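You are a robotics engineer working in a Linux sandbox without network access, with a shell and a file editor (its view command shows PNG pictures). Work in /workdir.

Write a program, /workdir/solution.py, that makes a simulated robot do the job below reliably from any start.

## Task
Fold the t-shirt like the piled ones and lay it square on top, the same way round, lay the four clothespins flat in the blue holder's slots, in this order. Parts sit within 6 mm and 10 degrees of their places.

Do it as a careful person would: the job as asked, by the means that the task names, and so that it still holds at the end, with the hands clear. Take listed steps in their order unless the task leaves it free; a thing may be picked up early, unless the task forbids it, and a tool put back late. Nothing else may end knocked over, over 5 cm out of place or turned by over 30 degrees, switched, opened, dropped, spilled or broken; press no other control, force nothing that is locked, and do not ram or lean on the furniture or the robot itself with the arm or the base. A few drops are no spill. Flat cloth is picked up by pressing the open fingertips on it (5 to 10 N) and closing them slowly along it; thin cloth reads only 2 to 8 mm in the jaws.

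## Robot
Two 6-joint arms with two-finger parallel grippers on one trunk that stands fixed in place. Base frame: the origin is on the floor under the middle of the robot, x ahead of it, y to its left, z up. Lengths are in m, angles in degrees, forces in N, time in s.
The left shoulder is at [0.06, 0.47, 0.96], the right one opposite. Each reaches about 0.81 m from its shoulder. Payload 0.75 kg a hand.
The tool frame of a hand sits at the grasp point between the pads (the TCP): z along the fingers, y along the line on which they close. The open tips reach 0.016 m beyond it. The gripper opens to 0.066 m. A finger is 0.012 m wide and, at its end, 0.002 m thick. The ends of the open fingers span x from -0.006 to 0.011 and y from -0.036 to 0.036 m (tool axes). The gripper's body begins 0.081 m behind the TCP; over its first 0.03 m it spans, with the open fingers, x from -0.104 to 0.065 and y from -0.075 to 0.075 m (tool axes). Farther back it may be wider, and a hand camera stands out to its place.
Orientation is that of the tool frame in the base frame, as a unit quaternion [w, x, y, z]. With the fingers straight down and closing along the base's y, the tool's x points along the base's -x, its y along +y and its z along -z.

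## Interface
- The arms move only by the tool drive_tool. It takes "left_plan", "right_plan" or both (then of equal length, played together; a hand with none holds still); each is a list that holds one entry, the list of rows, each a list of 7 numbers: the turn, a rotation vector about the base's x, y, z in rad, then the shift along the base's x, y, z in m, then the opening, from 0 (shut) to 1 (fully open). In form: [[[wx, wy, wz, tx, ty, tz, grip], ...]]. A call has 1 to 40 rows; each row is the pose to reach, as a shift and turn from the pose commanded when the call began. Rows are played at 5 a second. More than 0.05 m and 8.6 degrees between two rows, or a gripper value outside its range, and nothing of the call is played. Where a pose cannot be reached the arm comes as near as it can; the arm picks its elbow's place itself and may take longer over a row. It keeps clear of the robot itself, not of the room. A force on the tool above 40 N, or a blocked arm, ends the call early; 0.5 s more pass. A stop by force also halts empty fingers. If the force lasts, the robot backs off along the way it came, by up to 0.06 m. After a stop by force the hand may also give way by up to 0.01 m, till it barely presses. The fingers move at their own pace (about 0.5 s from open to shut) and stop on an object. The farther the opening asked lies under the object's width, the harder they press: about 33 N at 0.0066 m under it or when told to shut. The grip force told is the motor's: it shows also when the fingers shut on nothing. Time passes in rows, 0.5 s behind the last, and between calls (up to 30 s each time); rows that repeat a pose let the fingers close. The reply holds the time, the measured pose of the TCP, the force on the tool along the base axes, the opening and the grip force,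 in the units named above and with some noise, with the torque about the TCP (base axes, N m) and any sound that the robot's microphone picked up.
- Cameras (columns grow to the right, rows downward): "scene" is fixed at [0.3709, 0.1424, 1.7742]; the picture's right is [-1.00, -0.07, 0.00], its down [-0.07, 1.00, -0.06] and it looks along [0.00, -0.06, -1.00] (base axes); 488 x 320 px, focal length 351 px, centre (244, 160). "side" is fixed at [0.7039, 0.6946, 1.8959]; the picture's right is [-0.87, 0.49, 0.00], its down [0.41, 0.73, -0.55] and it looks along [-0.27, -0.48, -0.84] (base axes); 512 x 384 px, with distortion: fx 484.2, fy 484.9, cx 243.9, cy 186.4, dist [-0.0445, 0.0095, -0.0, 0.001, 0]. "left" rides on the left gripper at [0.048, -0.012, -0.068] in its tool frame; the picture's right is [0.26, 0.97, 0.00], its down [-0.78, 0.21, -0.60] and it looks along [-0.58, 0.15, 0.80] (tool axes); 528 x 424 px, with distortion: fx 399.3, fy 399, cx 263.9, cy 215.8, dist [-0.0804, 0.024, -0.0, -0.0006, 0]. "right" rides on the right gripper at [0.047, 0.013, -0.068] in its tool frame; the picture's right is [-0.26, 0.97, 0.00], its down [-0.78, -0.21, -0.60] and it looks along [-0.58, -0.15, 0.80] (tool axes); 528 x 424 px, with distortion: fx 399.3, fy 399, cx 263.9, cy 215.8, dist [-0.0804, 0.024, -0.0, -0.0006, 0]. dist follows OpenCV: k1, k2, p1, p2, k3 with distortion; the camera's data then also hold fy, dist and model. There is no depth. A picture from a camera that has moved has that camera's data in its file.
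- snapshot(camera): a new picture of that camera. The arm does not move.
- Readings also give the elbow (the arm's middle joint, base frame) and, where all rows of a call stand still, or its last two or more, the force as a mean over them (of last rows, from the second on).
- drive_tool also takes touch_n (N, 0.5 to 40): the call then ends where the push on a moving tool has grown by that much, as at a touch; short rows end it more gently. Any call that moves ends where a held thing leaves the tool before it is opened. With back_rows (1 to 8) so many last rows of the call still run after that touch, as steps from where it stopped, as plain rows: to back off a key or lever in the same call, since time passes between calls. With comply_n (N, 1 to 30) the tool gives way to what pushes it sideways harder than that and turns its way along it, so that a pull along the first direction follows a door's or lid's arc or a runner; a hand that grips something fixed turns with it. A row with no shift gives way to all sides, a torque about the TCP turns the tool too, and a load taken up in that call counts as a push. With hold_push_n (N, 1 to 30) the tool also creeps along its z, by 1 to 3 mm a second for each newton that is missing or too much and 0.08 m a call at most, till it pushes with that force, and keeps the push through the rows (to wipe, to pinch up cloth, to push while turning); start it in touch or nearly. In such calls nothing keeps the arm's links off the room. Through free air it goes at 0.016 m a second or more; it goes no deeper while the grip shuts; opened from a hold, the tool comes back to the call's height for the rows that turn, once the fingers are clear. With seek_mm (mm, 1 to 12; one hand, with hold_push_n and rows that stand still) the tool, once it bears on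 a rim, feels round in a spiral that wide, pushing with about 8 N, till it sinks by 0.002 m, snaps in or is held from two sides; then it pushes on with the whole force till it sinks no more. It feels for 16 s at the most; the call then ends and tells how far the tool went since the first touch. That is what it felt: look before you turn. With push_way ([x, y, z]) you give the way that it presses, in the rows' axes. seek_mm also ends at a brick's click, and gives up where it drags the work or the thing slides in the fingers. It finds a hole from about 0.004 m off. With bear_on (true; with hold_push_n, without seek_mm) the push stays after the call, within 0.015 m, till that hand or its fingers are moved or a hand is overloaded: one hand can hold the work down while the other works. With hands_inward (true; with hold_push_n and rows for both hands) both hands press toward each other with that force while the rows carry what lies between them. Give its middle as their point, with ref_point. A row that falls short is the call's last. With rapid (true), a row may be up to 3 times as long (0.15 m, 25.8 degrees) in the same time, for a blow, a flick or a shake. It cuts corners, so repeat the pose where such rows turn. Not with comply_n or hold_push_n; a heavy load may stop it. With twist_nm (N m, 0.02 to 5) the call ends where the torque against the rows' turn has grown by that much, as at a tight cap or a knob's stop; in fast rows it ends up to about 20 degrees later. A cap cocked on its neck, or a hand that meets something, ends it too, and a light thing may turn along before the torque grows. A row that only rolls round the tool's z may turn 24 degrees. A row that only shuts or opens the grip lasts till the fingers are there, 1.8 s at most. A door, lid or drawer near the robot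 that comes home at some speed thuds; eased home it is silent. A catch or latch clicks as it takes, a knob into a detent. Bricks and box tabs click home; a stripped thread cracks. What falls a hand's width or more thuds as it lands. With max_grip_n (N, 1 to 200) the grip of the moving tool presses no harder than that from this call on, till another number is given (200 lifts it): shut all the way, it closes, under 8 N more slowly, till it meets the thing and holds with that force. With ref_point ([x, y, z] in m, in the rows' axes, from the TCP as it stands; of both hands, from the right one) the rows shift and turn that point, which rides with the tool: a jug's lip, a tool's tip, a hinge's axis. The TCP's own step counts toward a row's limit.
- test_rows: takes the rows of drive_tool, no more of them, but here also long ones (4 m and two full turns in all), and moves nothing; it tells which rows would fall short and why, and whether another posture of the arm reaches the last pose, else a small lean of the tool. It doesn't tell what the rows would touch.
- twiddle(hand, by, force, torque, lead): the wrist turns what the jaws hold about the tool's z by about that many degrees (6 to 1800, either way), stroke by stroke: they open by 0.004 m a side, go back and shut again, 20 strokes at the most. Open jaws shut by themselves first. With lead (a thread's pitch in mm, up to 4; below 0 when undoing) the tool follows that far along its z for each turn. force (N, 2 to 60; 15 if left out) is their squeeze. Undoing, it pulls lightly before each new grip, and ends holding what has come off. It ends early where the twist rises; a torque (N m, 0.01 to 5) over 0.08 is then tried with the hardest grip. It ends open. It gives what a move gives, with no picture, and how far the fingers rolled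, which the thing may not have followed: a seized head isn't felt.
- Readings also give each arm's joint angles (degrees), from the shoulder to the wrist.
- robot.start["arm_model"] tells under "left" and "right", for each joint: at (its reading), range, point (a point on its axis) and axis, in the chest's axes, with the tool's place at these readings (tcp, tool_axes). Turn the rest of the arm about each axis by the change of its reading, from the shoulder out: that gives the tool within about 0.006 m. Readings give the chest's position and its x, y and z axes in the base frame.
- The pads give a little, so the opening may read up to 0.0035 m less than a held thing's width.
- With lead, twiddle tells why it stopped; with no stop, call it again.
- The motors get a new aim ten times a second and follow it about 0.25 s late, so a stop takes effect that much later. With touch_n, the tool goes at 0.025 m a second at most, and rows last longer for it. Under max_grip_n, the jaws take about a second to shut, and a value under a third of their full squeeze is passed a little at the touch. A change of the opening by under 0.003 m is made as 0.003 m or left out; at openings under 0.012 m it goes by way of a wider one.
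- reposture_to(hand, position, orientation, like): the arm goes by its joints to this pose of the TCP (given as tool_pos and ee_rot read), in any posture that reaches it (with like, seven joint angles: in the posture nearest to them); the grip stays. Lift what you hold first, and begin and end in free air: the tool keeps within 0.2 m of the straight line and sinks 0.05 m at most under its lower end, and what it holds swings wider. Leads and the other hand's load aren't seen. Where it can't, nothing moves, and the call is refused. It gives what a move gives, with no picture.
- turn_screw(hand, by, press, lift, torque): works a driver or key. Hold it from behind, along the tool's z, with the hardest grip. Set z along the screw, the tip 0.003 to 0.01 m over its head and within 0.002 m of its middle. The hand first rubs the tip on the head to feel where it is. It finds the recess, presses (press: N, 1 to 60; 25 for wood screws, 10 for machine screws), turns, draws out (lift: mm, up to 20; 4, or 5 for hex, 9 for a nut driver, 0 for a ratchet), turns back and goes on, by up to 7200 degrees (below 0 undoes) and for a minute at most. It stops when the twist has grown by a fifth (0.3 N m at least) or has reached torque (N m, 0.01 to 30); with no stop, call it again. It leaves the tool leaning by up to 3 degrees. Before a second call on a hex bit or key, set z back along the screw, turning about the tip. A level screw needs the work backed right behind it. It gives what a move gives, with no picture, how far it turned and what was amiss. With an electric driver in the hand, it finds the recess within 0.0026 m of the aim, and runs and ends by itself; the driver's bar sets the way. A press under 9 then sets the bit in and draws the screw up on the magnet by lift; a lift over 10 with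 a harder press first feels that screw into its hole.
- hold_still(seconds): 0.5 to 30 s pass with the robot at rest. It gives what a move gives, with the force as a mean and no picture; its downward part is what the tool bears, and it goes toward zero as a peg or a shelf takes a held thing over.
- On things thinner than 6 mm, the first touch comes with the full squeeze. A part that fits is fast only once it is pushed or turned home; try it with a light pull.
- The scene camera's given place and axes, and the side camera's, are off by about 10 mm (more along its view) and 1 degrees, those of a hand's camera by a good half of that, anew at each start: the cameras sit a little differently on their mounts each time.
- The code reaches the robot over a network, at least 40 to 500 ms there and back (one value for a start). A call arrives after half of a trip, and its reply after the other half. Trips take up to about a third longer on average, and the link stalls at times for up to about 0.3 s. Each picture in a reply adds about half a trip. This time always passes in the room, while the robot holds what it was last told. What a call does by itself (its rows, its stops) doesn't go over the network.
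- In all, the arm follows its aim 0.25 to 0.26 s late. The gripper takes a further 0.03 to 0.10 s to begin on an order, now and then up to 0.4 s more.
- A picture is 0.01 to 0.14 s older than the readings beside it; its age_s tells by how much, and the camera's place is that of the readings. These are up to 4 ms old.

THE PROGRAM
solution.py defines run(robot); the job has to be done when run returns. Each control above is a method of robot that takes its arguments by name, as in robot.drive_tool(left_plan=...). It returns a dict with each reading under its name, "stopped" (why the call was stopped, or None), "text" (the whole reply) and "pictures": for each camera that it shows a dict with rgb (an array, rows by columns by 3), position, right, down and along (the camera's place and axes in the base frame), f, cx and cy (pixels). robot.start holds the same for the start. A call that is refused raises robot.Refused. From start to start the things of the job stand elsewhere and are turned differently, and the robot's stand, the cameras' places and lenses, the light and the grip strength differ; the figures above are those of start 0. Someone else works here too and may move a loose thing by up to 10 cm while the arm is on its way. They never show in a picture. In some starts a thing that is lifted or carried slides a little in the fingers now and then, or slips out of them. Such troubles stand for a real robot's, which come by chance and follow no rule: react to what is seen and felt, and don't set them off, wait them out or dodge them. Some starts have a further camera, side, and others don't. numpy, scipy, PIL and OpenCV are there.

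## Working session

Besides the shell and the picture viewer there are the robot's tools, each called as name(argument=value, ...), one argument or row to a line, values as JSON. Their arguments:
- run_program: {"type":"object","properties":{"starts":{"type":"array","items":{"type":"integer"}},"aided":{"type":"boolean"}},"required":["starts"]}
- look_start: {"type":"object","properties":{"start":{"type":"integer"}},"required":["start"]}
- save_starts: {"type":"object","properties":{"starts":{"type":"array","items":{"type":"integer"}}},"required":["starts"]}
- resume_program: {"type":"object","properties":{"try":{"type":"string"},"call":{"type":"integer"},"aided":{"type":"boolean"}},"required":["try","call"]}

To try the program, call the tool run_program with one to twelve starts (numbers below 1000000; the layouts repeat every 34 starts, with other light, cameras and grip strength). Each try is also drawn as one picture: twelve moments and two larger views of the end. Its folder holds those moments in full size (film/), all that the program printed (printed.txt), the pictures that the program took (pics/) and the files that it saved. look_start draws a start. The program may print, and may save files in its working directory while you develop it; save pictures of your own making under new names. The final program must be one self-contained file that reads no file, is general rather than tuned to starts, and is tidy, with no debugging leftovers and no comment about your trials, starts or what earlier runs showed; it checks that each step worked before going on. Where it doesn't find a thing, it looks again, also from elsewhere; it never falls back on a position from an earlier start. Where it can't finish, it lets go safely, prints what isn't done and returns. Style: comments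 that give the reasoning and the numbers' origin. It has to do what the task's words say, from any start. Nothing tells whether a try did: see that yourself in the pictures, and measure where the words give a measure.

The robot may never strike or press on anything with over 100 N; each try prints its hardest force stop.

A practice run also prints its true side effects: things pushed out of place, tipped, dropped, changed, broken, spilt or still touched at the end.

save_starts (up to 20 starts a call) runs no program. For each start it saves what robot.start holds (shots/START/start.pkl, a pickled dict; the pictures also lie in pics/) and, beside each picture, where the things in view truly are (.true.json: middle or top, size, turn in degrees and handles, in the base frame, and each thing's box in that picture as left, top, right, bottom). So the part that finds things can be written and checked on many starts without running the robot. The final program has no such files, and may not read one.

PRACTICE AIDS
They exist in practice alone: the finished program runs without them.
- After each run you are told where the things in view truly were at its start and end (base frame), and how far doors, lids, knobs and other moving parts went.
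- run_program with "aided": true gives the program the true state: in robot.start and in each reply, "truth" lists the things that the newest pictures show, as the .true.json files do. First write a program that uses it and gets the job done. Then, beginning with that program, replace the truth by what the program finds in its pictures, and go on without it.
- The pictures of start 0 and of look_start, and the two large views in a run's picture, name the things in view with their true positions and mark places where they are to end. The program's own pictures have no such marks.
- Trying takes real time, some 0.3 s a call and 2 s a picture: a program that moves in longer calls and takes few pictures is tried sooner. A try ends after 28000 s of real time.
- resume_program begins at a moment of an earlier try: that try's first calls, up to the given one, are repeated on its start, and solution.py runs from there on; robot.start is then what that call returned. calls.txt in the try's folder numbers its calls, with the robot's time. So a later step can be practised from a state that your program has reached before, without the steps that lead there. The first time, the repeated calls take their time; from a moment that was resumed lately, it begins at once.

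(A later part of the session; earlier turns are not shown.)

```bash
cd /workdir; cat dev/f1_geom.py dev/f2_cam.py
```

```text
import cv2
import numpy as np
from scipy.optimize import least_squares
from scipy.spatial.transform import Rotation

# ---------------------------------------------------------------- geometry
# Metres throughout. Headings and leans are in degrees, joint angles in radians.

TABLE = 0.74                                  # height of the table top
UP = np.array([0.0, 0.0, 1.0])
DOWN = np.diag([-1.0, 1.0, -1.0])             # tool axes, fingers down and closing along y
TIP = np.array([0.003, 0.0, 0.016])           # middle of the fingers' ends, tool frame
FULL_GAP = 0.066


def unit(heading):
    """Level unit vector with this heading."""
    return np.array([np.cos(np.radians(heading)), np.sin(np.radians(heading)), 0.0])


def heading_of(v):
    return float(np.degrees(np.arctan2(v[1], v[0])))


def wrap(angle, period=360.0):
    return (angle + period / 2) % period - period / 2


def turn(rotvec):
    return Rotation.from_rotvec(rotvec).as_matrix()


def rotvec(R):
    return Rotation.from_matrix(R).as_rotvec()


def about_y(a):
    return np.array([[np.cos(a), 0, np.sin(a)], [0, 1, 0], [-np.sin(a), 0, np.cos(a)]])


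def about_z(a):
    return np.array([[np.cos(a), -np.sin(a), 0], [np.sin(a), np.cos(a), 0], [0, 0, 1]])


def tipped(lean, toward):
    """The turn that swings downward fingers by `lean` toward a heading."""
    return turn(unit(toward - 90) * np.radians(lean))


def tool_axes(yaw, lean=0.0, toward=None):
    """Fingers down, the camera facing `yaw`, the jaws closing across it; then leaned."""
    return tipped(lean, yaw if toward is None else toward) @ about_z(np.radians(yaw)) @ DOWN


def blend(R0, R1, share):
    return turn(rotvec(R1 @ R0.T) * share) @ R0


class Frame:
    """A place on the table: u runs along its heading, v to the left of that."""

    def __init__(self, x, y, yaw):
        self.origin, self.yaw = np.array([x, y, TABLE]), yaw
        self.u, self.v = unit(yaw), unit(yaw + 90)

    def __call__(self, u, v, height=0.0):
        return self.origin + u * self.u + v * self.v + height * UP

    def local(self, points):
        return (np.asarray(points) - self.origin) @ np.stack([self.u, self.v], 1)

    def shifted(self, u, v, yaw=0.0):
        return Frame(*self(u, v)[:2], self.yaw + yaw)


def signed_distance(points, polygon):
    """Distance of 2-D points from an anticlockwise polygon, negative inside."""
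    side = np.roll(polygon, -1, 0) - polygon
    to = points[:, None] - polygon
    off = to - np.clip((to * side).sum(-1) / (side * side).sum(-1), 0, 1)[..., None] * side
    size = np.linalg.norm(off, axis=-1)
    each, k = np.arange(len(points)), size.argmin(1)
    return size[each, k] * np.sign(side[k, 1] * off[each, k, 0] - side[k, 0] * off[each, k, 1])


# Both arms, from robot.start["arm_model"]: the shoulder turns and pitches, the elbow
# pitches, the wrist rolls, pitches and rolls. The rolls of the left arm are mirrored.
SHOULDER = {"left": np.array([0.06, 0.47, 0.96]), "right": np.array([0.06, -0.47, 0.96])}
MIRROR = {"left": -1.0, "right": 1.0}
UPPER_ARM, FOREARM, HAND = np.array([0.06, 0.0, 0.3]), 0.3, 0.2
SHOULDER_STOP = np.radians(70)


def forward(side, q):
    """Fingertip and tool axes at six joint angles."""
    m = MIRROR[side]
    upper = about_z(m * q[0]) @ about_y(q[1])
    fore = upper @ about_y(q[2])
    R = fore @ about_z(m * q[3]) @ about_y(q[4]) @ about_z(m * q[5])
    return SHOULDER[side] + upper @ UPPER_ARM + fore[:, 2] * FOREARM + R @ (TIP + HAND * UP), R


def inverse(side, tip, R, near):
    """Joint angles for a pose, with the elbow up and the wrist's two rolls close to those of `near`."""
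    m = MIRROR[side]
    wrist = tip - R @ (TIP + HAND * UP) - SHOULDER[side]
    swing, out = np.arctan2(wrist[1], wrist[0]), np.hypot(wrist[0], wrist[1])
    a, b, crook = np.linalg.norm(UPPER_ARM), FOREARM, np.arctan2(UPPER_ARM[0], UPPER_ARM[2])
    bend = np.arccos(np.clip((wrist @ wrist - a * a - b * b) / (2 * a * b), -1, 1))
    pitch = np.arctan2(out, wrist[2]) - np.arctan2(b * np.sin(bend), a + b * np.cos(bend)) - crook
    W = (about_z(swing) @ about_y(pitch + bend + crook) @ about_z(m * near[3])).T @ R
    # With the wrist straight to within a few degrees the pose says nothing of the forearm's roll: it stays.
    x, y = W[:2, 2]
    roll = np.arctan2(2 * x * y, x * x - y * y + max(0.06 ** 2 - x * x - y * y, 0)) / 2
    W = about_z(roll).T @ W
    nod = np.arctan2(W[0, 2], W[2, 2])
    W = about_y(nod).T @ W
    last = near[5] + wrap(m * np.arctan2(W[1, 0], W[0, 0]) - near[5], 2 * np.pi)
    return np.array([m * swing, pitch, bend + crook, near[3] + m * roll, nod, last])


def spare_reach(side, tip, R):
    """How much farther out the wrist could go. Low down, the shoulder's stop sets the limit."""
    wrist = tip - R @ (TIP + HAND * UP) - SHOULDER[side]
    out, height = np.hypot(wrist[0], wrist[1]), wrist[2]
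    elbow = about_y(SHOULDER_STOP) @ UPPER_ARM
    if height < 0.09:
        return elbow[0] + np.sqrt(max(FOREARM ** 2 - (height - elbow[2]) ** 2, 0)) - out - 0.004
    return np.linalg.norm(UPPER_ARM) + FOREARM - 0.008 - np.hypot(out, height)


def within_reach(side, tip, R, margin=0.015, most=90):
    """R, leaned away from the shoulder as little as it takes to reach the tip."""
    away = heading_of(tip - SHOULDER[side])
    for lean in range(most + 1):
        leaned = tipped(lean, away) @ R
        if spare_reach(side, tip, leaned) >= margin:
            break
    return leaned



def outward_axes(side, tip, lean, yaw, margin=0.012):
    """Fingers leaning straight away from the shoulder, as near to `lean` as the arm allows.

    The wrist stays bent by 14 degrees or more: straighter, its two rolls line up and the arm balks.
    """
    away, choice = heading_of(tip - SHOULDER[side]), []
    for trial in range(91):
        R = tool_axes(yaw, trial, away)
        spare = min(spare_reach(side, tip, R), margin)
        if spare < 0 or inverse(side, tip, R, np.zeros(6))[4] > np.radians(14):
            choice.append((spare, -abs(trial - lean), trial))
    return tool_axes(yaw, max(choice)[2], away)
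# ---------------------------------------------------------------- pictures

class Picture:
    """An image with its lens and the camera's place and axes (right, down, along)."""

    def __init__(self, data):
        self.rgb = data["rgb"]
        self.K = np.array([[data["f"], 0, data["cx"]], [0, data.get("fy", data["f"]), data["cy"]], [0, 0, 1]])
        self.dist = np.array(data.get("dist", np.zeros(5)), float)
        self.place = np.array(data["position"], float)
        self.axes = Rotation.from_matrix(np.stack([data["right"], data["down"], data["along"]], 1)).as_matrix()

    def rays(self, pixels):
        """Rays through pixels, in the camera's own axes."""
        flat = cv2.undistortPoints(np.asarray(pixels, float).reshape(-1, 1, 2), self.K, self.dist).reshape(-1, 2)
        return np.c_[flat, np.ones(len(flat))]

    def pixels(self, points):
        seen = (np.asarray(points) - self.place) @ self.axes
        depth = np.maximum(seen[..., 2], 1e-3)
        x, y = seen[..., 0] / depth, seen[..., 1] / depth
        k1, k2, p1, p2, k3 = self.dist
        r2 = np.minimum(x * x + y * y, 1.5)            # the polynomial folds back far outside the frame
        gain = 1 + k1 * r2 + k2 * r2 ** 2 + k3 * r2 ** 3
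        x, y = (x * gain + 2 * p1 * x * y + p2 * (r2 + 2 * x * x),
                y * gain + 2 * p2 * x * y + p1 * (r2 + 2 * y * y))
        return np.clip(np.stack([x, y], -1) * self.K.diagonal()[:2] + self.K[:2, 2], -1e4, 1e4)

    def on_plane(self, pixels, z):
        return meet_plane(self.place, self.rays(pixels) @ self.axes.T, z)


def meet_plane(place, rays, z):
    return place + rays * ((z - place[2]) / np.minimum(rays[:, 2], -1e-3))[:, None]


def colours(rgb):
    """Masks of orange cloth and of bare table.

    (R - G) / (R + G) keeps its value in shadow and under a colour cast: the cloth gives over
    0.15, table and wooden pins under 0.1.
    """
    r, g, b = cv2.split(cv2.GaussianBlur(rgb.astype(np.float32), (0, 0), 0.8))
    redness = (r - g) / (r + g + 30)
    return (redness > 0.125) & (r > 60), (redness < 0.07) & (g > 85) & (b < g + 15)


def cloth_rim(picture):
    """Pixels along the line where cloth meets bare table."""
    cloth, table = colours(picture.rgb)
    cloth = cv2.morphologyEx(cloth.astype(np.uint8), cv2.MORPH_OPEN, np.ones((3, 3), np.uint8))
    by_table = cv2.dilate(table.astype(np.uint8), np.ones((7, 7), np.uint8))
    by_table[:2], by_table[-2:], by_table[:, :2], by_table[:, -2:] = 0, 0, 0, 0
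    found = [np.zeros((0, 2))]
    for contour in cv2.findContours(cloth, cv2.RETR_EXTERNAL, cv2.CHAIN_APPROX_NONE)[0]:
        if cv2.contourArea(contour) > 150:
            p = contour[:, 0]
            along = np.roll(p, -3, 0) - np.roll(p, 3, 0)
            along = along / np.maximum(np.linalg.norm(along, axis=1), 1e-6)[:, None]
            # A contour runs through the last cloth pixels, about half a pixel inside the edge.
            found.append((p + 0.4 * np.c_[-along[:, 1], along[:, 0]])[by_table[p[:, 1], p[:, 0]] > 0])
    return np.concatenate(found)


def thinned(points, most):
    return points[np.linspace(0, len(points) - 1, min(most, len(points))).astype(int)]


# The last 30 mm of a finger as the hand camera sees it (tool frame, y counted from the pad).
FINGER = np.array([[0.0134, 0.0144, -0.014], [0.008, -0.0002, 0.016],
                   [-0.0021, -0.0003, 0.016], [-0.0125, 0.0023, -0.014]])


def fit_mount(picture, place, axes, gap):
    """The hand camera's true place and axes in the tool frame, from the dark fingers' outline.

    Also gives how many outline pixels lie within 1.5 px of the fitted fingers.
    """
    value = cv2.GaussianBlur(picture.rgb.max(2).astype(np.float32), (0, 0), 0.8)
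    box = np.ones((9, 9), np.uint8)
    high, low = cv2.dilate(value, box), cv2.erode(value, box)
    dark = (value < 75) | ((high - low > 70) & (value < (high + low) / 2) & (low < 60))
    dark = cv2.morphologyEx(dark.astype(np.uint8), cv2.MORPH_OPEN, np.ones((3, 3), np.uint8))
    contours = cv2.findContours(dark, cv2.RETR_EXTERNAL, cv2.CHAIN_APPROX_NONE)[0]
    rim = np.concatenate([c[:, 0] for c in contours if cv2.contourArea(c) > 3000] + [np.zeros((0, 2), int)])
    rim = rim[(high[rim[:, 1], rim[:, 0]] > 110) & (rim.min(1) > 3) & (rim[:, 0] < value.shape[1] - 4)]
    if len(rim) < 100:
        return place, axes, 0
    seen, focal = picture.rays(rim)[:, :2], picture.K[0, 0]

    def view(x, points):
        p = (points - place - x[:3]) @ turn(x[3:]) @ axes
        return p[:, :2] / p[:, 2:]

    def misses(x, seen):
        both = np.array([signed_distance(seen, view(x, (FINGER + [0, gap / 2, 0]) * [1, s, 1])[::-s])
                         for s in (-1, 1)])
        return both[abs(both).argmin(0), np.arange(len(seen))] * focal

    x = np.zeros(6)
    for gate, scale in ((60, 10), (25, 5), (10, 2), (4, 1)):
        tips = view(x, np.array([[0, -gap / 2, TIP[2]], [0, gap / 2, TIP[2]]]))
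        near = np.linalg.norm(seen[:, None] - tips, axis=-1).min(1) * focal < 85
        used = seen[near & (abs(misses(x, seen)) < gate)]
        # Two fingertips fix the camera's place far better than its turn, which is held back.
        x = least_squares(lambda x: np.r_[misses(x, used), x[:3] / 0.005, x[3:] / 0.003], x,
                          loss="soft_l1", f_scale=scale, x_scale=0.005).x
    return place + x[:3], turn(x[3:]) @ axes, int((abs(misses(x, used)) < 1.5).sum())
```

```bash
cd /workdir; cat dev/f3_arm.py dev/f4_calib.py
```

```text
# ---------------------------------------------------------------- arms

# Friction makes each joint stop short of its command by about this much, in the way it last moved.
DEAD_BAND = np.radians([0.5, 0.45, 0.4, 0.2, 0.35, 0.4])
ROW_STEP, ROW_TURN = 0.036, 6.5        # leaves room under drive_tool's 0.05 m and 8.6 degrees for the above


class Arm:
    """One arm, moved in true fingertip poses: its joints' errors and friction are allowed for."""

    def __init__(self, robot, side, reading):
        self.robot, self.side = robot, side
        self.reading = reading         # the newest readings, shared by both arms
        self.grip = float(np.clip(self.gap / FULL_GAP, 0, 1))
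        self.offsets = np.zeros(6)     # true minus read joint angles
        self.slack = np.zeros(6)       # how far each joint's command is ahead of the joint
        self.mount = None              # the hand camera's place and axes in the tool frame

    @property
    def gap(self):
        return self.reading[self.side + "_finger_gap"]

    @property
    def force(self):
        return np.array(self.reading[self.side + "_contact_force"])

    def read_pose(self):
        w, x, y, z = self.reading[self.side + "_ee_rot"]
        R = Rotation.from_quat([x, y, z, w]).as_matrix()
        return np.array(self.reading[self.side + "_tool_pos"]) + R @ TIP, R

    @property
    def joints(self):
        told = np.radians(self.reading[self.side + "_joint angles"])[[0, 1, 3, 4, 5, 6]]
        return inverse(self.side, *self.read_pose(), told)      # finer than the told angles

    @property
    def tip(self):
        return forward(self.side, self.joints + self.offsets)[0]

    @property
    def axes(self):
        return forward(self.side, self.joints + self.offsets)[1]

    def send(self, rows, **options):
        return play({self: rows}, **options)

    def move(self, way, grip=None, pace=1.0, **options):
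        return move({self: way}, grip, pace, **options)

    def rows_for(self, poses, grips):
        """drive_tool's rows for true poses, and the joint commands that they end on."""
        q, slack, rows = self.joints, self.slack, []
        tip0, R0 = forward(self.side, q + slack)
        for pose, opening in zip(poses, grips):
            goal = inverse(self.side, *pose, q + self.offsets) - self.offsets
            slack = np.where(abs(goal - q) > np.radians(0.04), np.sign(goal - q) * DEAD_BAND, slack)
            q = goal
            tip, R = forward(self.side, q + slack)
            rows.append([*rotvec(R @ R0.T), *(tip - R @ TIP - tip0 + R0 @ TIP), opening])
        return rows, q + slack

    def settle(self, tip, R, within=0.001):
        """Small moves until the fingertip is read at its goal."""
        for _ in range(4):
            if np.linalg.norm(self.tip - tip) < within or not self.move([(tip, R)]):
                break

    def look(self):
        """A new picture from the hand camera, placed where the camera truly is."""
        self.reading.update(self.robot.snapshot(camera=self.side))
        picture = Picture(self.reading["pictures"][self.side])
        tip, R = self.read_pose()
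        picture.side, picture.joints, picture.gap = self.side, self.joints, self.gap
        picture.given_mount = R.T @ (picture.place - tip) + TIP, R.T @ picture.axes
        if self.mount is None:
            self.mount = picture.given_mount
        picture.place, picture.axes = camera_pose(self.side, picture.joints + self.offsets, self.mount)
        return picture

    def view_pose(self, spot, distance, yaw, lean):
        """The pose that shows a spot from this distance, above the fingertips in the picture."""
        R = tool_axes(yaw, lean)
        sight = np.array([-0.42, -0.15 * MIRROR[self.side], 0.89])
        tip = spot - R @ (sight * distance + [0.045, 0, -0.084])
        return tip, within_reach(self.side, tip, R)


def play(plans, **options):
    """Play each arm's rows of turn, shift and opening together. True if they ran to their end."""
    lead = next(iter(plans))
    lead.reading.update(lead.robot.drive_tool(
        **{arm.side + "_plan": [np.array(rows, float).tolist()] for arm, rows in plans.items()}, **options))
    for arm, rows in plans.items():
        arm.grip = float(rows[-1][6])
        if lead.reading["stopped"]:
            arm.slack = np.zeros(6)    # a stop sets the command to where the tool got
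    return not lead.reading["stopped"]


def move(ways, grip=None, pace=1.0, **options):
    """Take arms through poses (tip, axes) in step and in straight lines; the opening goes evenly to `grip`."""
    poses = {arm: [(arm.tip, arm.axes)] for arm in ways}
    for goals in zip(*ways.values()):
        legs = [(arm, *poses[arm][-1], *goal) for arm, goal in zip(ways, goals)]
        n = 1
        for _, tip0, R0, tip, R in legs:
            swing = np.linalg.norm(rotvec(R @ R0.T))
            rows = max((np.linalg.norm(tip - tip0) + TIP[2] * swing) / ROW_STEP, np.degrees(swing) / ROW_TURN)
            n = max(n, int(rows / pace) + 1)
        for arm, tip0, R0, tip, R in legs:
            poses[arm] += [(tip0 + (tip - tip0) * k / n, blend(R0, R, k / n)) for k in range(1, n + 1)]
    count = len(next(iter(poses.values())))
    grips = {arm: np.linspace(arm.grip, arm.grip if grip is None else grip, count) for arm in ways}
    for first in range(1, count, 40):
        plans = {arm: arm.rows_for(poses[arm][first:first + 40], grips[arm][first:]) for arm in ways}
        if not play({arm: rows for arm, (rows, _) in plans.items()}, **options):
            return False
        for arm, (_, command) in plans.items():
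            arm.slack = np.clip(command - arm.joints, -DEAD_BAND, DEAD_BAND)
    return True


def camera_pose(side, q, mount):
    tip, R = forward(side, q)
    return tip + R @ (mount[0] - TIP), R @ mount[1]

# ---------------------------------------------------------------- the flat shirt, and calibration on it

# Half the outline of the flat shirt as (u from the hem, v from its middle line), measured in the
# hand camera's pictures: hem corner, armpit, the cuff's two ends, shoulder, collar, nape.
HALF_SHIRT = [(0.0, 0.166), (0.265, 0.166), (0.250, 0.204), (0.342, 0.261), (0.3995, 0.163),
              (0.438, 0.067), (0.449, 0.054), (0.436, 0.026), (0.434, 0.0)]
SHIRT = np.array([(u, -v) for u, v in HALF_SHIRT] + HALF_SHIRT[-2::-1])
RIM_Z = TABLE + 0.003                  # the flat shirt's rim

# What is expected of each unknown: six joint offsets, then the hand camera's turn about the fingertips.
ARM_DOUBT = np.radians([1.0, 0.6, 0.5, 3.0, 2.0, 3.0, 0.3, 0.3, 0.05])


def robust_fit(misses, doubt, scales):
    """Least squares whose misses count less beyond each scale in turn; `doubt` holds the unknowns near 0."""
    x = np.zeros(len(doubt))
    for scale in scales:
        for _ in range(4):
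            miss = misses(x)
            slope = np.stack([misses(x + step) - miss for step in np.eye(len(x)) * 1e-5], 1) / 1e-5
            weight = 1 / (1 + (miss / scale) ** 2) / scale ** 2
            x = x - np.linalg.solve(slope.T @ (slope * weight[:, None]) + np.diag(doubt ** -2.0),
                                    slope.T @ (weight * miss) + x / doubt ** 2)
    return x


def calibrate(arms, pictures, shirt):
    """Fit the arms' joint offsets, and the shirt's place, to hand pictures of the flat shirt.

    The offsets, a few degrees at the wrist, hardly change during a job, so one fit serves all of it.
    Returns the shirt's frame and each picture's median miss.
    """
    for arm in arms:
        own = [p for p in pictures if p.side == arm.side]
        for p in own:
            p.fitted_mount = getattr(p, "fitted_mount", None) or fit_mount(p, *p.given_mount, p.gap)
        place, axes, _ = max((p.fitted_mount for p in own), key=lambda fitted: fitted[2])
        arm.mount = place, axes
    rims = [p.rays(thinned(rim, 80)) if len(rim := cloth_rim(p)) else np.zeros((0, 3)) for p in pictures]

    def model(x):
        frame = shirt.shifted(x[0], x[1], np.degrees(x[2]))
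        return frame, {arm.side: (own[:6], (TIP + turn(own[6:]) @ (arm.mount[0] - TIP), turn(own[6:]) @ arm.mount[1]))
                       for arm, own in zip(arms, x[3:].reshape(-1, 9))}

    def misses(x):
        """For each picture, how far its rim lies off the outline, as an angle at the camera."""
        frame, fitted = model(x)
        for p, rays in zip(pictures, rims):
            offsets, mount = fitted[p.side]
            place, axes = camera_pose(p.side, p.joints + offsets, mount)
            points = meet_plane(place, rays @ axes.T, RIM_Z)
            yield signed_distance(frame.local(points), SHIRT) / np.linalg.norm(points - place, axis=1)

    doubt = np.concatenate([[0.05, 0.05, 0.1]] + [ARM_DOUBT] * len(arms))
    x = robust_fit(lambda x: np.concatenate(list(misses(x))), doubt, (0.1, 0.05, 0.025, 0.012, 0.008))
    left_over = [float(np.median(abs(miss))) if len(miss) else np.inf for miss in misses(x)]
    frame, fitted = model(x)
    for arm in arms:
        arm.offsets, arm.mount = fitted[arm.side]
    return frame, left_over
```

```bash
cd /workdir; cat dev/dbg.py dev/xc.py dev/xd.py
```

```text
import pickle, time
LOG = open('log.txt', 'w')
np.set_printoptions(suppress=True, linewidth=170, precision=4)
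def log(*a): print(*a, file=LOG, flush=True)
TRUTH = [None]
def thing(name):
    return [t for t in TRUTH[0] or [] if t['name'] == name]
def true_frame(truth):
    sh = [t for t in truth if t['name'] == 'orange t-shirt'][0]
    oc = np.array(sh['own_corners']); o = (oc[0] + oc[1]) / 2
    return Frame(o[0], o[1], heading_of(np.array(sh['neck']) - o))
def report(S, tag):
    sh = thing('orange t-shirt')
    if not sh: log(tag, 'no truth'); return
    sh = sh[0]
    log('>>', tag, [tuple(int(round(1000 * x)) for x in [*S.local(np.array(p)), p[2] - TABLE]) for p in sh['own_corners'] + [sh['neck']]], sh['lies_open'], round((sh['top_z'] - TABLE) * 1000))
def keep(p, tag, at=None):
    pic = dict(rgb=p.rgb, f=p.K[0, 0], fy=p.K[1, 1], cx=p.K[0, 2], cy=p.K[1, 2], dist=p.dist, position=p.place, right=p.axes[:, 0], down=p.axes[:, 1], along=p.axes[:, 2])
    pickle.dump(dict(pic=pic, truth=TRUTH[0], at=at, extra={k: v for k, v in vars(p).items() if k != 'rgb'}), open(f'{tag}.pkl', 'wb'))
    return p
def snap(arm, tag, at=None):
    p = arm.look(); TRUTH[0] = arm.reading.get('truth'); return keep(p, tag, at)
def fixed(robot, cam, tag):
    if cam not in robot.start['pictures']: cam = 'scene'
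    r = robot.snapshot(camera=cam); TRUTH[0] = r.get('truth'); return keep(Picture(r['pictures'][cam]), tag)
def show(arm, tag, S=None):
    r = arm.reading; tip = arm.tip
    if S is not None: tip = np.r_[S.local(tip), tip[2] - TABLE]
    log(f"{tag} t={r['clock']} w={time.time()%10000:.0f} {arm.side[0]} tip={(tip*1000).round(1)} z={arm.axes[:,2].round(2)} q={np.degrees(arm.joints).round()} F={arm.force} gap={arm.gap} gf={r[arm.side+'_grasp_force']} {(r.get('stopped') or '')[:70]}")
LEFT_VIEWS = [(0.2, 0, 0.42, -15, -10), (0.25, 0.1, 0.3, -60, 0), (0.1, -0.05, 0.3, -90, -20), (0.3, -0.17, 0.25, -20, 20), (0.28, 0.1, 0.3, 60, 0), (0.02, 0.12, 0.2, 80, -10)]
RIGHT_VIEWS = [(0.2, -0.1, 0.45, 45, 10), (0.3, -0.2, 0.3, 40, 25), (0.2, -0.1, 0.45, 80, 10), (0.05, -0.12, 0.3, 130, 0)]
def setup(robot, both=False):
    rd = dict(robot.start); L, R = Arm(robot, 'left', rd), Arm(robot, 'right', rd); S = true_frame(robot.start['truth']); pics = []
    for arm, views in ((L, LEFT_VIEWS), (R, RIGHT_VIEWS))[:1 + both]:
        for u, v, d, yaw, lean in views:
            arm.move([arm.view_pose(S(u, v), d, yaw, lean)]); pics.append(snap(arm, f'C{len(pics)}'))
        if both and arm is L: L.move([(np.array([0.3, 0.5, 1.0]), tool_axes(0))])
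    if both: R.move([(np.array([0.3, -0.35, 1.0]), tool_axes(0))])
    S1, miss = calibrate([L, R][:1 + both], pics, S)
    log('calib', np.degrees(L.offsets).round(2), np.degrees(R.offsets).round(2), (S.local(S1.origin) * 1000).round(1), round(S1.yaw - S.yaw, 2), (np.array(miss) * 1000).round(1))
    return L, R, S1, S

_move = move
def move(ways, *a, **k):
    ok = _move(ways, *a, **k)
    for arm, way in ways.items():
        miss = np.linalg.norm(arm.tip - way[-1][0]); text = arm.reading['text'].split('\n')
        if miss > 0.025 or not ok: log('   SHORT', arm.side, round(miss, 3), way[-1][0].round(3), (arm.reading['stopped'] or '')[:70], [l[:5] + l[55:150] for l in text if 'short' in l][:1])
    return ok
def refit(pictures, frame, spot, radius, polygon=SHIRT):
    points = np.concatenate([p.on_plane(cloth_rim(p), RIM_Z) for p in pictures])
    points = thinned(points[np.linalg.norm(points[:, :2] - frame(*spot)[:2], axis=1) < radius], 200)
    def moved(x):
        yaw = frame.yaw + np.degrees(x[2]); o = frame(*spot) + [x[0], x[1], 0] - spot[0] * unit(yaw) - spot[1] * unit(yaw + 90)
        return Frame(o[0], o[1], yaw)
    x = robust_fit(lambda x: signed_distance(moved(x).local(points), polygon), np.array([0.02, 0.02, 0.15]), (0.02, 0.008, 0.003))
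    log('  refit', len(points), (x * [1000, 1000, 57.3]).round(1), np.median(abs(signed_distance(moved(x).local(points), polygon))).round(4))
    return moved(x)
def pinch_axes(arm, spot, inward, hand, tilt):
    """hand=+1: camera faces 90 deg left of inward"""
    yaw = inward + 90 * hand
    out = wrap(heading_of(spot - SHOULDER[arm.side]) - yaw)
    for lean in range(0, 41):
        R = tipped(lean, yaw if abs(out) < 90 else yaw + 180) @ tool_axes(yaw, tilt, inward)
        if spare_reach(arm.side, spot, R) > 0.015: break
    return R
def edge_pinch(arm, edge, inward, hand, S, gap=0.022, outside=0.004, tilt=8, push=6, tag='p'):
    spot = edge + unit(inward) * (gap / 2 - outside); op = gap / FULL_GAP
    R = pinch_axes(arm, spot, inward, hand, tilt)
    arm.move([(spot + UP * 0.06, R)], grip=op)
    arm.move([(spot + UP * 0.022, R)])
    arm.move([(spot + UP * 0.013, R)]); arm.settle(spot + UP * 0.013, R, 0.0015); show(arm, 'hover', S)
    arm.move([(spot + UP * 0.006, R)]); show(arm, 'low', S)
    wig = arm.axes[:, 0] * [1, 1, 0] * 0.0003; n = 5
    arm.send([[0] * 6 + [op]] * 3 + [[0, 0, 0, *(wig * (k % 2 * 2 - 1)), op * (1 - k / n)] for k in range(1, n + 1)] + [[0] * 7], hold_push_n=push, push_way=[0, 0, -1]); show(arm, 'pinch', S)
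    return R
def carry(arm, start, end, R0, R1, arc, S, T, zend=0.02, bow=np.zeros(3), tag='f'):
    mid, half = (start + end) / 2, (start - end) / 2; r = np.linalg.norm(half)
    way = []
    for a in np.arange(15, 181, 15):
        p = mid + half * np.cos(np.radians(a)) + (UP * arc * r + bow) * np.sin(np.radians(a)) + UP * (0.008 + (zend - 0.008) * a / 180)
        way.append((p, within_reach(arm.side, p, blend(R0, R1, a / 180))))
    arm.move(way[:-1]); arm.move(way[-1:]); show(arm, 'down', S)
def release(arm, S, op=0.22):
    R, p = arm.axes, arm.tip
    arm.send([[0] * 6 + [op]])
    back = -R[:, 2] * [1, 1, 0]; back /= max(np.linalg.norm(back), 0.3)
    way = [p + back * 0.025 + UP * 0.008, p + back * 0.035 + UP * 0.06]
    arm.move([(w, within_reach(arm.side, w, R)) for w in way], pace=0.6)
CUFF0, CUFF1 = np.array([0.250, 0.204]), np.array([0.342, 0.261])
def fold_edge(L, S, T, sg, u, du, F, arc=0.8, slack=0.012, tag='h'):
    R0 = edge_pinch(L, S(u, sg * 0.166), S.yaw - sg * 90, sg, S)
    R1 = tool_axes(S.yaw, 45, S.yaw + sg * 90)
    carry(L, S(u, sg * 0.159), S(u + du, sg * (2 * F - 0.166 + 0.008 + slack)), R0, R1, arc, S, T)
    release(L, S)
def fold_cuff(L, S, T, sg, s, du, F, arc=0.6, bow=0.0, slack=0.012, tag='c', tn=32):
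    u, w = CUFF0 + s * (CUFF1 - CUFF0)
    L.move([L.view_pose(S(u - 0.03, sg * (w - 0.02)), 0.22, S.yaw + sg * 32, 0)], grip=1)
    C = refit([snap(L, tag + 'v')], S.shifted(-0.035 + sg * w * sg * 0.21, -sg * 0.02 - sg * 0.21 * u, sg * 12), (u, sg * w), 0.075); report(T, tag + 'v')
    R0 = edge_pinch(L, C(u, sg * w), C.yaw + sg * (32 - 90), sg, S)
    R1 = tool_axes(S.yaw - sg * tn, 45, S.yaw - sg * tn + sg * 90)
    u1, w1 = u + 0.527 * 0.008, w - 0.85 * 0.008
    carry(L, C(u1, sg * w1), S(u1 + du, sg * (2 * F - w1 + slack)), R0, R1, arc, S, T, bow=S.u * bow)
    release(L, S)
def overview(L, S, T, tag):
    L.move([L.view_pose(S(0.14, 0.02), 0.44, S.yaw - 15, -12)], grip=1)
    p = snap(L, tag); report(T, tag); return p

def blob(p, near, z, yaw):
    res = 0.002; g = np.arange(-0.35, 0.35, res); F = Frame(near[0], near[1], yaw)
    U, V = np.meshgrid(g, g, indexing='ij'); uv = p.pixels(F.origin + U[..., None] * F.u + V[..., None] * F.v + UP * z).astype(np.float32)
    m = cv2.remap(colours(p.rgb)[0].astype(np.uint8), uv[..., 0], uv[..., 1], cv2.INTER_NEAREST)
    m = cv2.morphologyEx(m, cv2.MORPH_CLOSE, np.ones((5, 5), np.uint8))
    cs = [c for c in cv2.findContours(m, cv2.RETR_EXTERNAL, cv2.CHAIN_APPROX_NONE)[0] if cv2.contourArea(c) > 1500]
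    c = max(cs, key=lambda c: cv2.pointPolygonTest(c, (175, 175), True))
    (cv_, cu), (a, b), ang = cv2.minAreaRect(c)
    d = wrap(-ang, 90); e = np.array([np.cos(np.radians(d)), np.sin(np.radians(d))]); P = c[:, 0, ::-1] * res - 0.35
    pu, pv = P @ e, P @ [-e[1], e[0]]
    B = F.shifted(0, 0, d).shifted(pu.min(), (pv.min() + pv.max()) / 2)
    log('  blob', B.origin.round(3), round(B.yaw, 1), 'len', round(np.ptp(pu), 3), 'wid', round(np.ptp(pv), 3), 'fill', round(cv2.contourArea(c) / a / b, 2))
    return B, np.ptp(pu), np.ptp(pv)
def park(arm):
    t = arm.tip; p = np.array([0.3, -0.52 * MIRROR[arm.side], 1.02]); up = np.r_[t[:2], max(t[2], 0.9)]
    arm.move([(up, within_reach(arm.side, up, arm.axes)), (p, tool_axes(0))], grip=1)

def fold_side(L, S, T, sg, s, du, F, arc, zend, tag, slack=0.012, tn=32, bow=0.0):
    u, w = CUFF0 + s * (CUFF1 - CUFF0)
    L.move([L.view_pose(S(u - 0.01, sg * (w - 0.01)), 0.22, S.yaw + sg * 32, 0)], grip=1)
    C = refit([snap(L, tag + 'v')], S, (u, sg * w), 0.075); report(T, tag + 'v')
    R0 = edge_pinch(L, C(u, sg * w), C.yaw + sg * (32 - 90), sg, S)
    R1 = tool_axes(S.yaw - sg * tn, 45, S.yaw - sg * tn + sg * 90)
    u1, w1 = u + 0.527 * 0.008, w - 0.85 * 0.008
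    carry(L, C(u1, sg * w1), S(u1 + du, sg * (2 * F - w1 + slack)), R0, R1, arc, S, T, zend=zend, bow=S.u * bow)
    release(L, S)
def slide(arm, c0, c1, yaw, dyaw, S, push=4, z=0.012):
    R = within_reach(arm.side, c0, tool_axes(yaw))
    arm.move([(c0 + UP * (z + 0.05), R)], grip=1); arm.move([(c0 + UP * z, R)])
    arm.send([[0] * 6 + [1]] * 5, hold_push_n=push, push_way=[0, 0, -1]); show(arm, 'press', S)
    t = arm.tip; end = t + (c1 - c0) * [1, 1, 0]; n = int(abs(dyaw) // 20) + 1
    arm.move([(t + (end - t) * k / n, about_z(np.radians(dyaw * k / n)) @ arm.axes) for k in range(1, n + 1)], pace=0.5, hold_push_n=push, push_way=[0, 0, -1]); show(arm, 'slid', S)
    arm.move([(arm.tip + UP * 0.06, arm.axes)])
def top_view(arm, spot, dist, yaw, tag):
    for lean in range(-20, 30, 3):
        R = tool_axes(yaw, lean); tip = spot - R @ (np.array([-0.42, -0.15 * MIRROR[arm.side], 0.89]) * dist + [0.045, 0, -0.084])
        if spare_reach(arm.side, tip, R) > 0.02: break
    arm.move([(tip, R)], grip=1); return snap(arm, tag, spot)
def outline(p, near, z):
    m = cv2.morphologyEx(colours(p.rgb)[0].astype(np.uint8), cv2.MORPH_CLOSE, np.ones((5, 5), np.uint8))
    cs = [c for c in cv2.findContours(m, cv2.RETR_EXTERNAL, cv2.CHAIN_APPROX_NONE)[0] if cv2.contourArea(c) > 1500]
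    c = max(cs, key=lambda c: cv2.pointPolygonTest(c, tuple(map(float, p.pixels(near))), True))
    return p.on_plane(c[:, 0], near[2] + z)
def plan_lay(P, half):
    best = None
    for phi in range(-30, 70, 2):
        for du in np.arange(-0.15, 0.03, 0.01):
            for dv in np.arange(-0.03, 0.12, 0.01):
                A = P.shifted(du, dv, phi - P.yaw); r = lambda s, u, v: np.linalg.norm((A(u, v) - SHOULDER[s])[:2])
                if r('left', 0.10, half) > 0.795 or r('right', 0.10, -half) > 0.795 or r('left', -0.105, half) > 0.76: continue
                cost = np.hypot(du, dv) + 0.0012 * abs(phi - P.yaw)
                if best is None or cost < best[0]: best = cost, A
    return best[1]
def level_axes(side, tip, yaw):
    for lean in range(0, 42):
        R = tool_axes(yaw, lean)
        if spare_reach(side, tip, R) > 0.02: break
    return R
def press_move(arm, c0, c1, yaw, dyaw, S, push=4, z=0.012, early=1.0):
    n = int(max(abs(dyaw) / 10, np.linalg.norm(c1 - c0) / 0.04)) + 1
    lean = max(np.degrees(np.arccos(-level_axes(arm.side, c0 + (c1 - c0) * t, yaw + dyaw * t)[2, 2])) for t in (0, 0.5, 1))
    R = tool_axes(yaw, lean)
    arm.move([(c0 + UP * (z + 0.05), R)], grip=1); arm.move([(c0 + UP * z, R)])
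    arm.send([[0] * 6 + [1]] * 6, hold_push_n=push, push_way=[0, 0, -1]); show(arm, 'press', S)
    t = arm.tip; d = (c1 - c0) * [1, 1, 0]
    arm.move([(t + d * min(1, early * k / n), about_z(np.radians(dyaw * k / n)) @ arm.axes) for k in range(1, n + 1)], pace=0.6, hold_push_n=push, push_way=[0, 0, -1]); show(arm, 'slid', S)
    arm.move([(arm.tip + UP * 0.06, arm.axes)])
def scoop(Rt, spot, m, alpha, beta, B, sgap=0.045):
    R = tipped(beta, m) @ tool_axes(m + 90, alpha); yv = -R[:, 1] * np.sign(R[2, 1]); out = unit(m)
    tip = spot - out * 0.006 + UP * 0.009 - yv * sgap / 2; log('spare', spare_reach('right', tip, R))
    Rt.move([(tip + out * 0.04 + UP * 0.1, R)], grip=sgap / FULL_GAP)
    Rt.move([(tip + out * 0.025 + UP * 0.02, R)]); Rt.move([(tip + out * 0.022 + UP * 0.003, R)]); snap(Rt, 's0'); show(Rt, 's0', B)
    Rt.move([(tip, R)], pace=0.3); Rt.send([[0] * 6 + [0]]); snap(Rt, 's2'); show(Rt, 's2', B)
def back_off(arms):
    play({a: [[0] * 6 + [0.35]] for a in arms}); ways = {}
    for arm in arms:
        R, p = arm.axes, arm.tip; back = -R[:, 2] * [1, 1, 0]; back /= np.linalg.norm(back)
        ways[arm] = [(p + back * 0.04 + UP * 0.005, R), (p + back * 0.07 + UP * 0.1, R)]
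    move(ways, pace=0.5)
def unbend(arm):
    q0 = arm.joints + arm.offsets; q1 = np.radians([50, 10, 80, 0, 90, 50]) * [0.3, 1, 1, 1, 1, 0.3]
    arm.move([forward(arm.side, q0 + (q1 - q0) * np.array([t * t, t ** 0.5, t, t, t, t])) for t in np.linspace(0.05, 1, 20)], grip=1)
```

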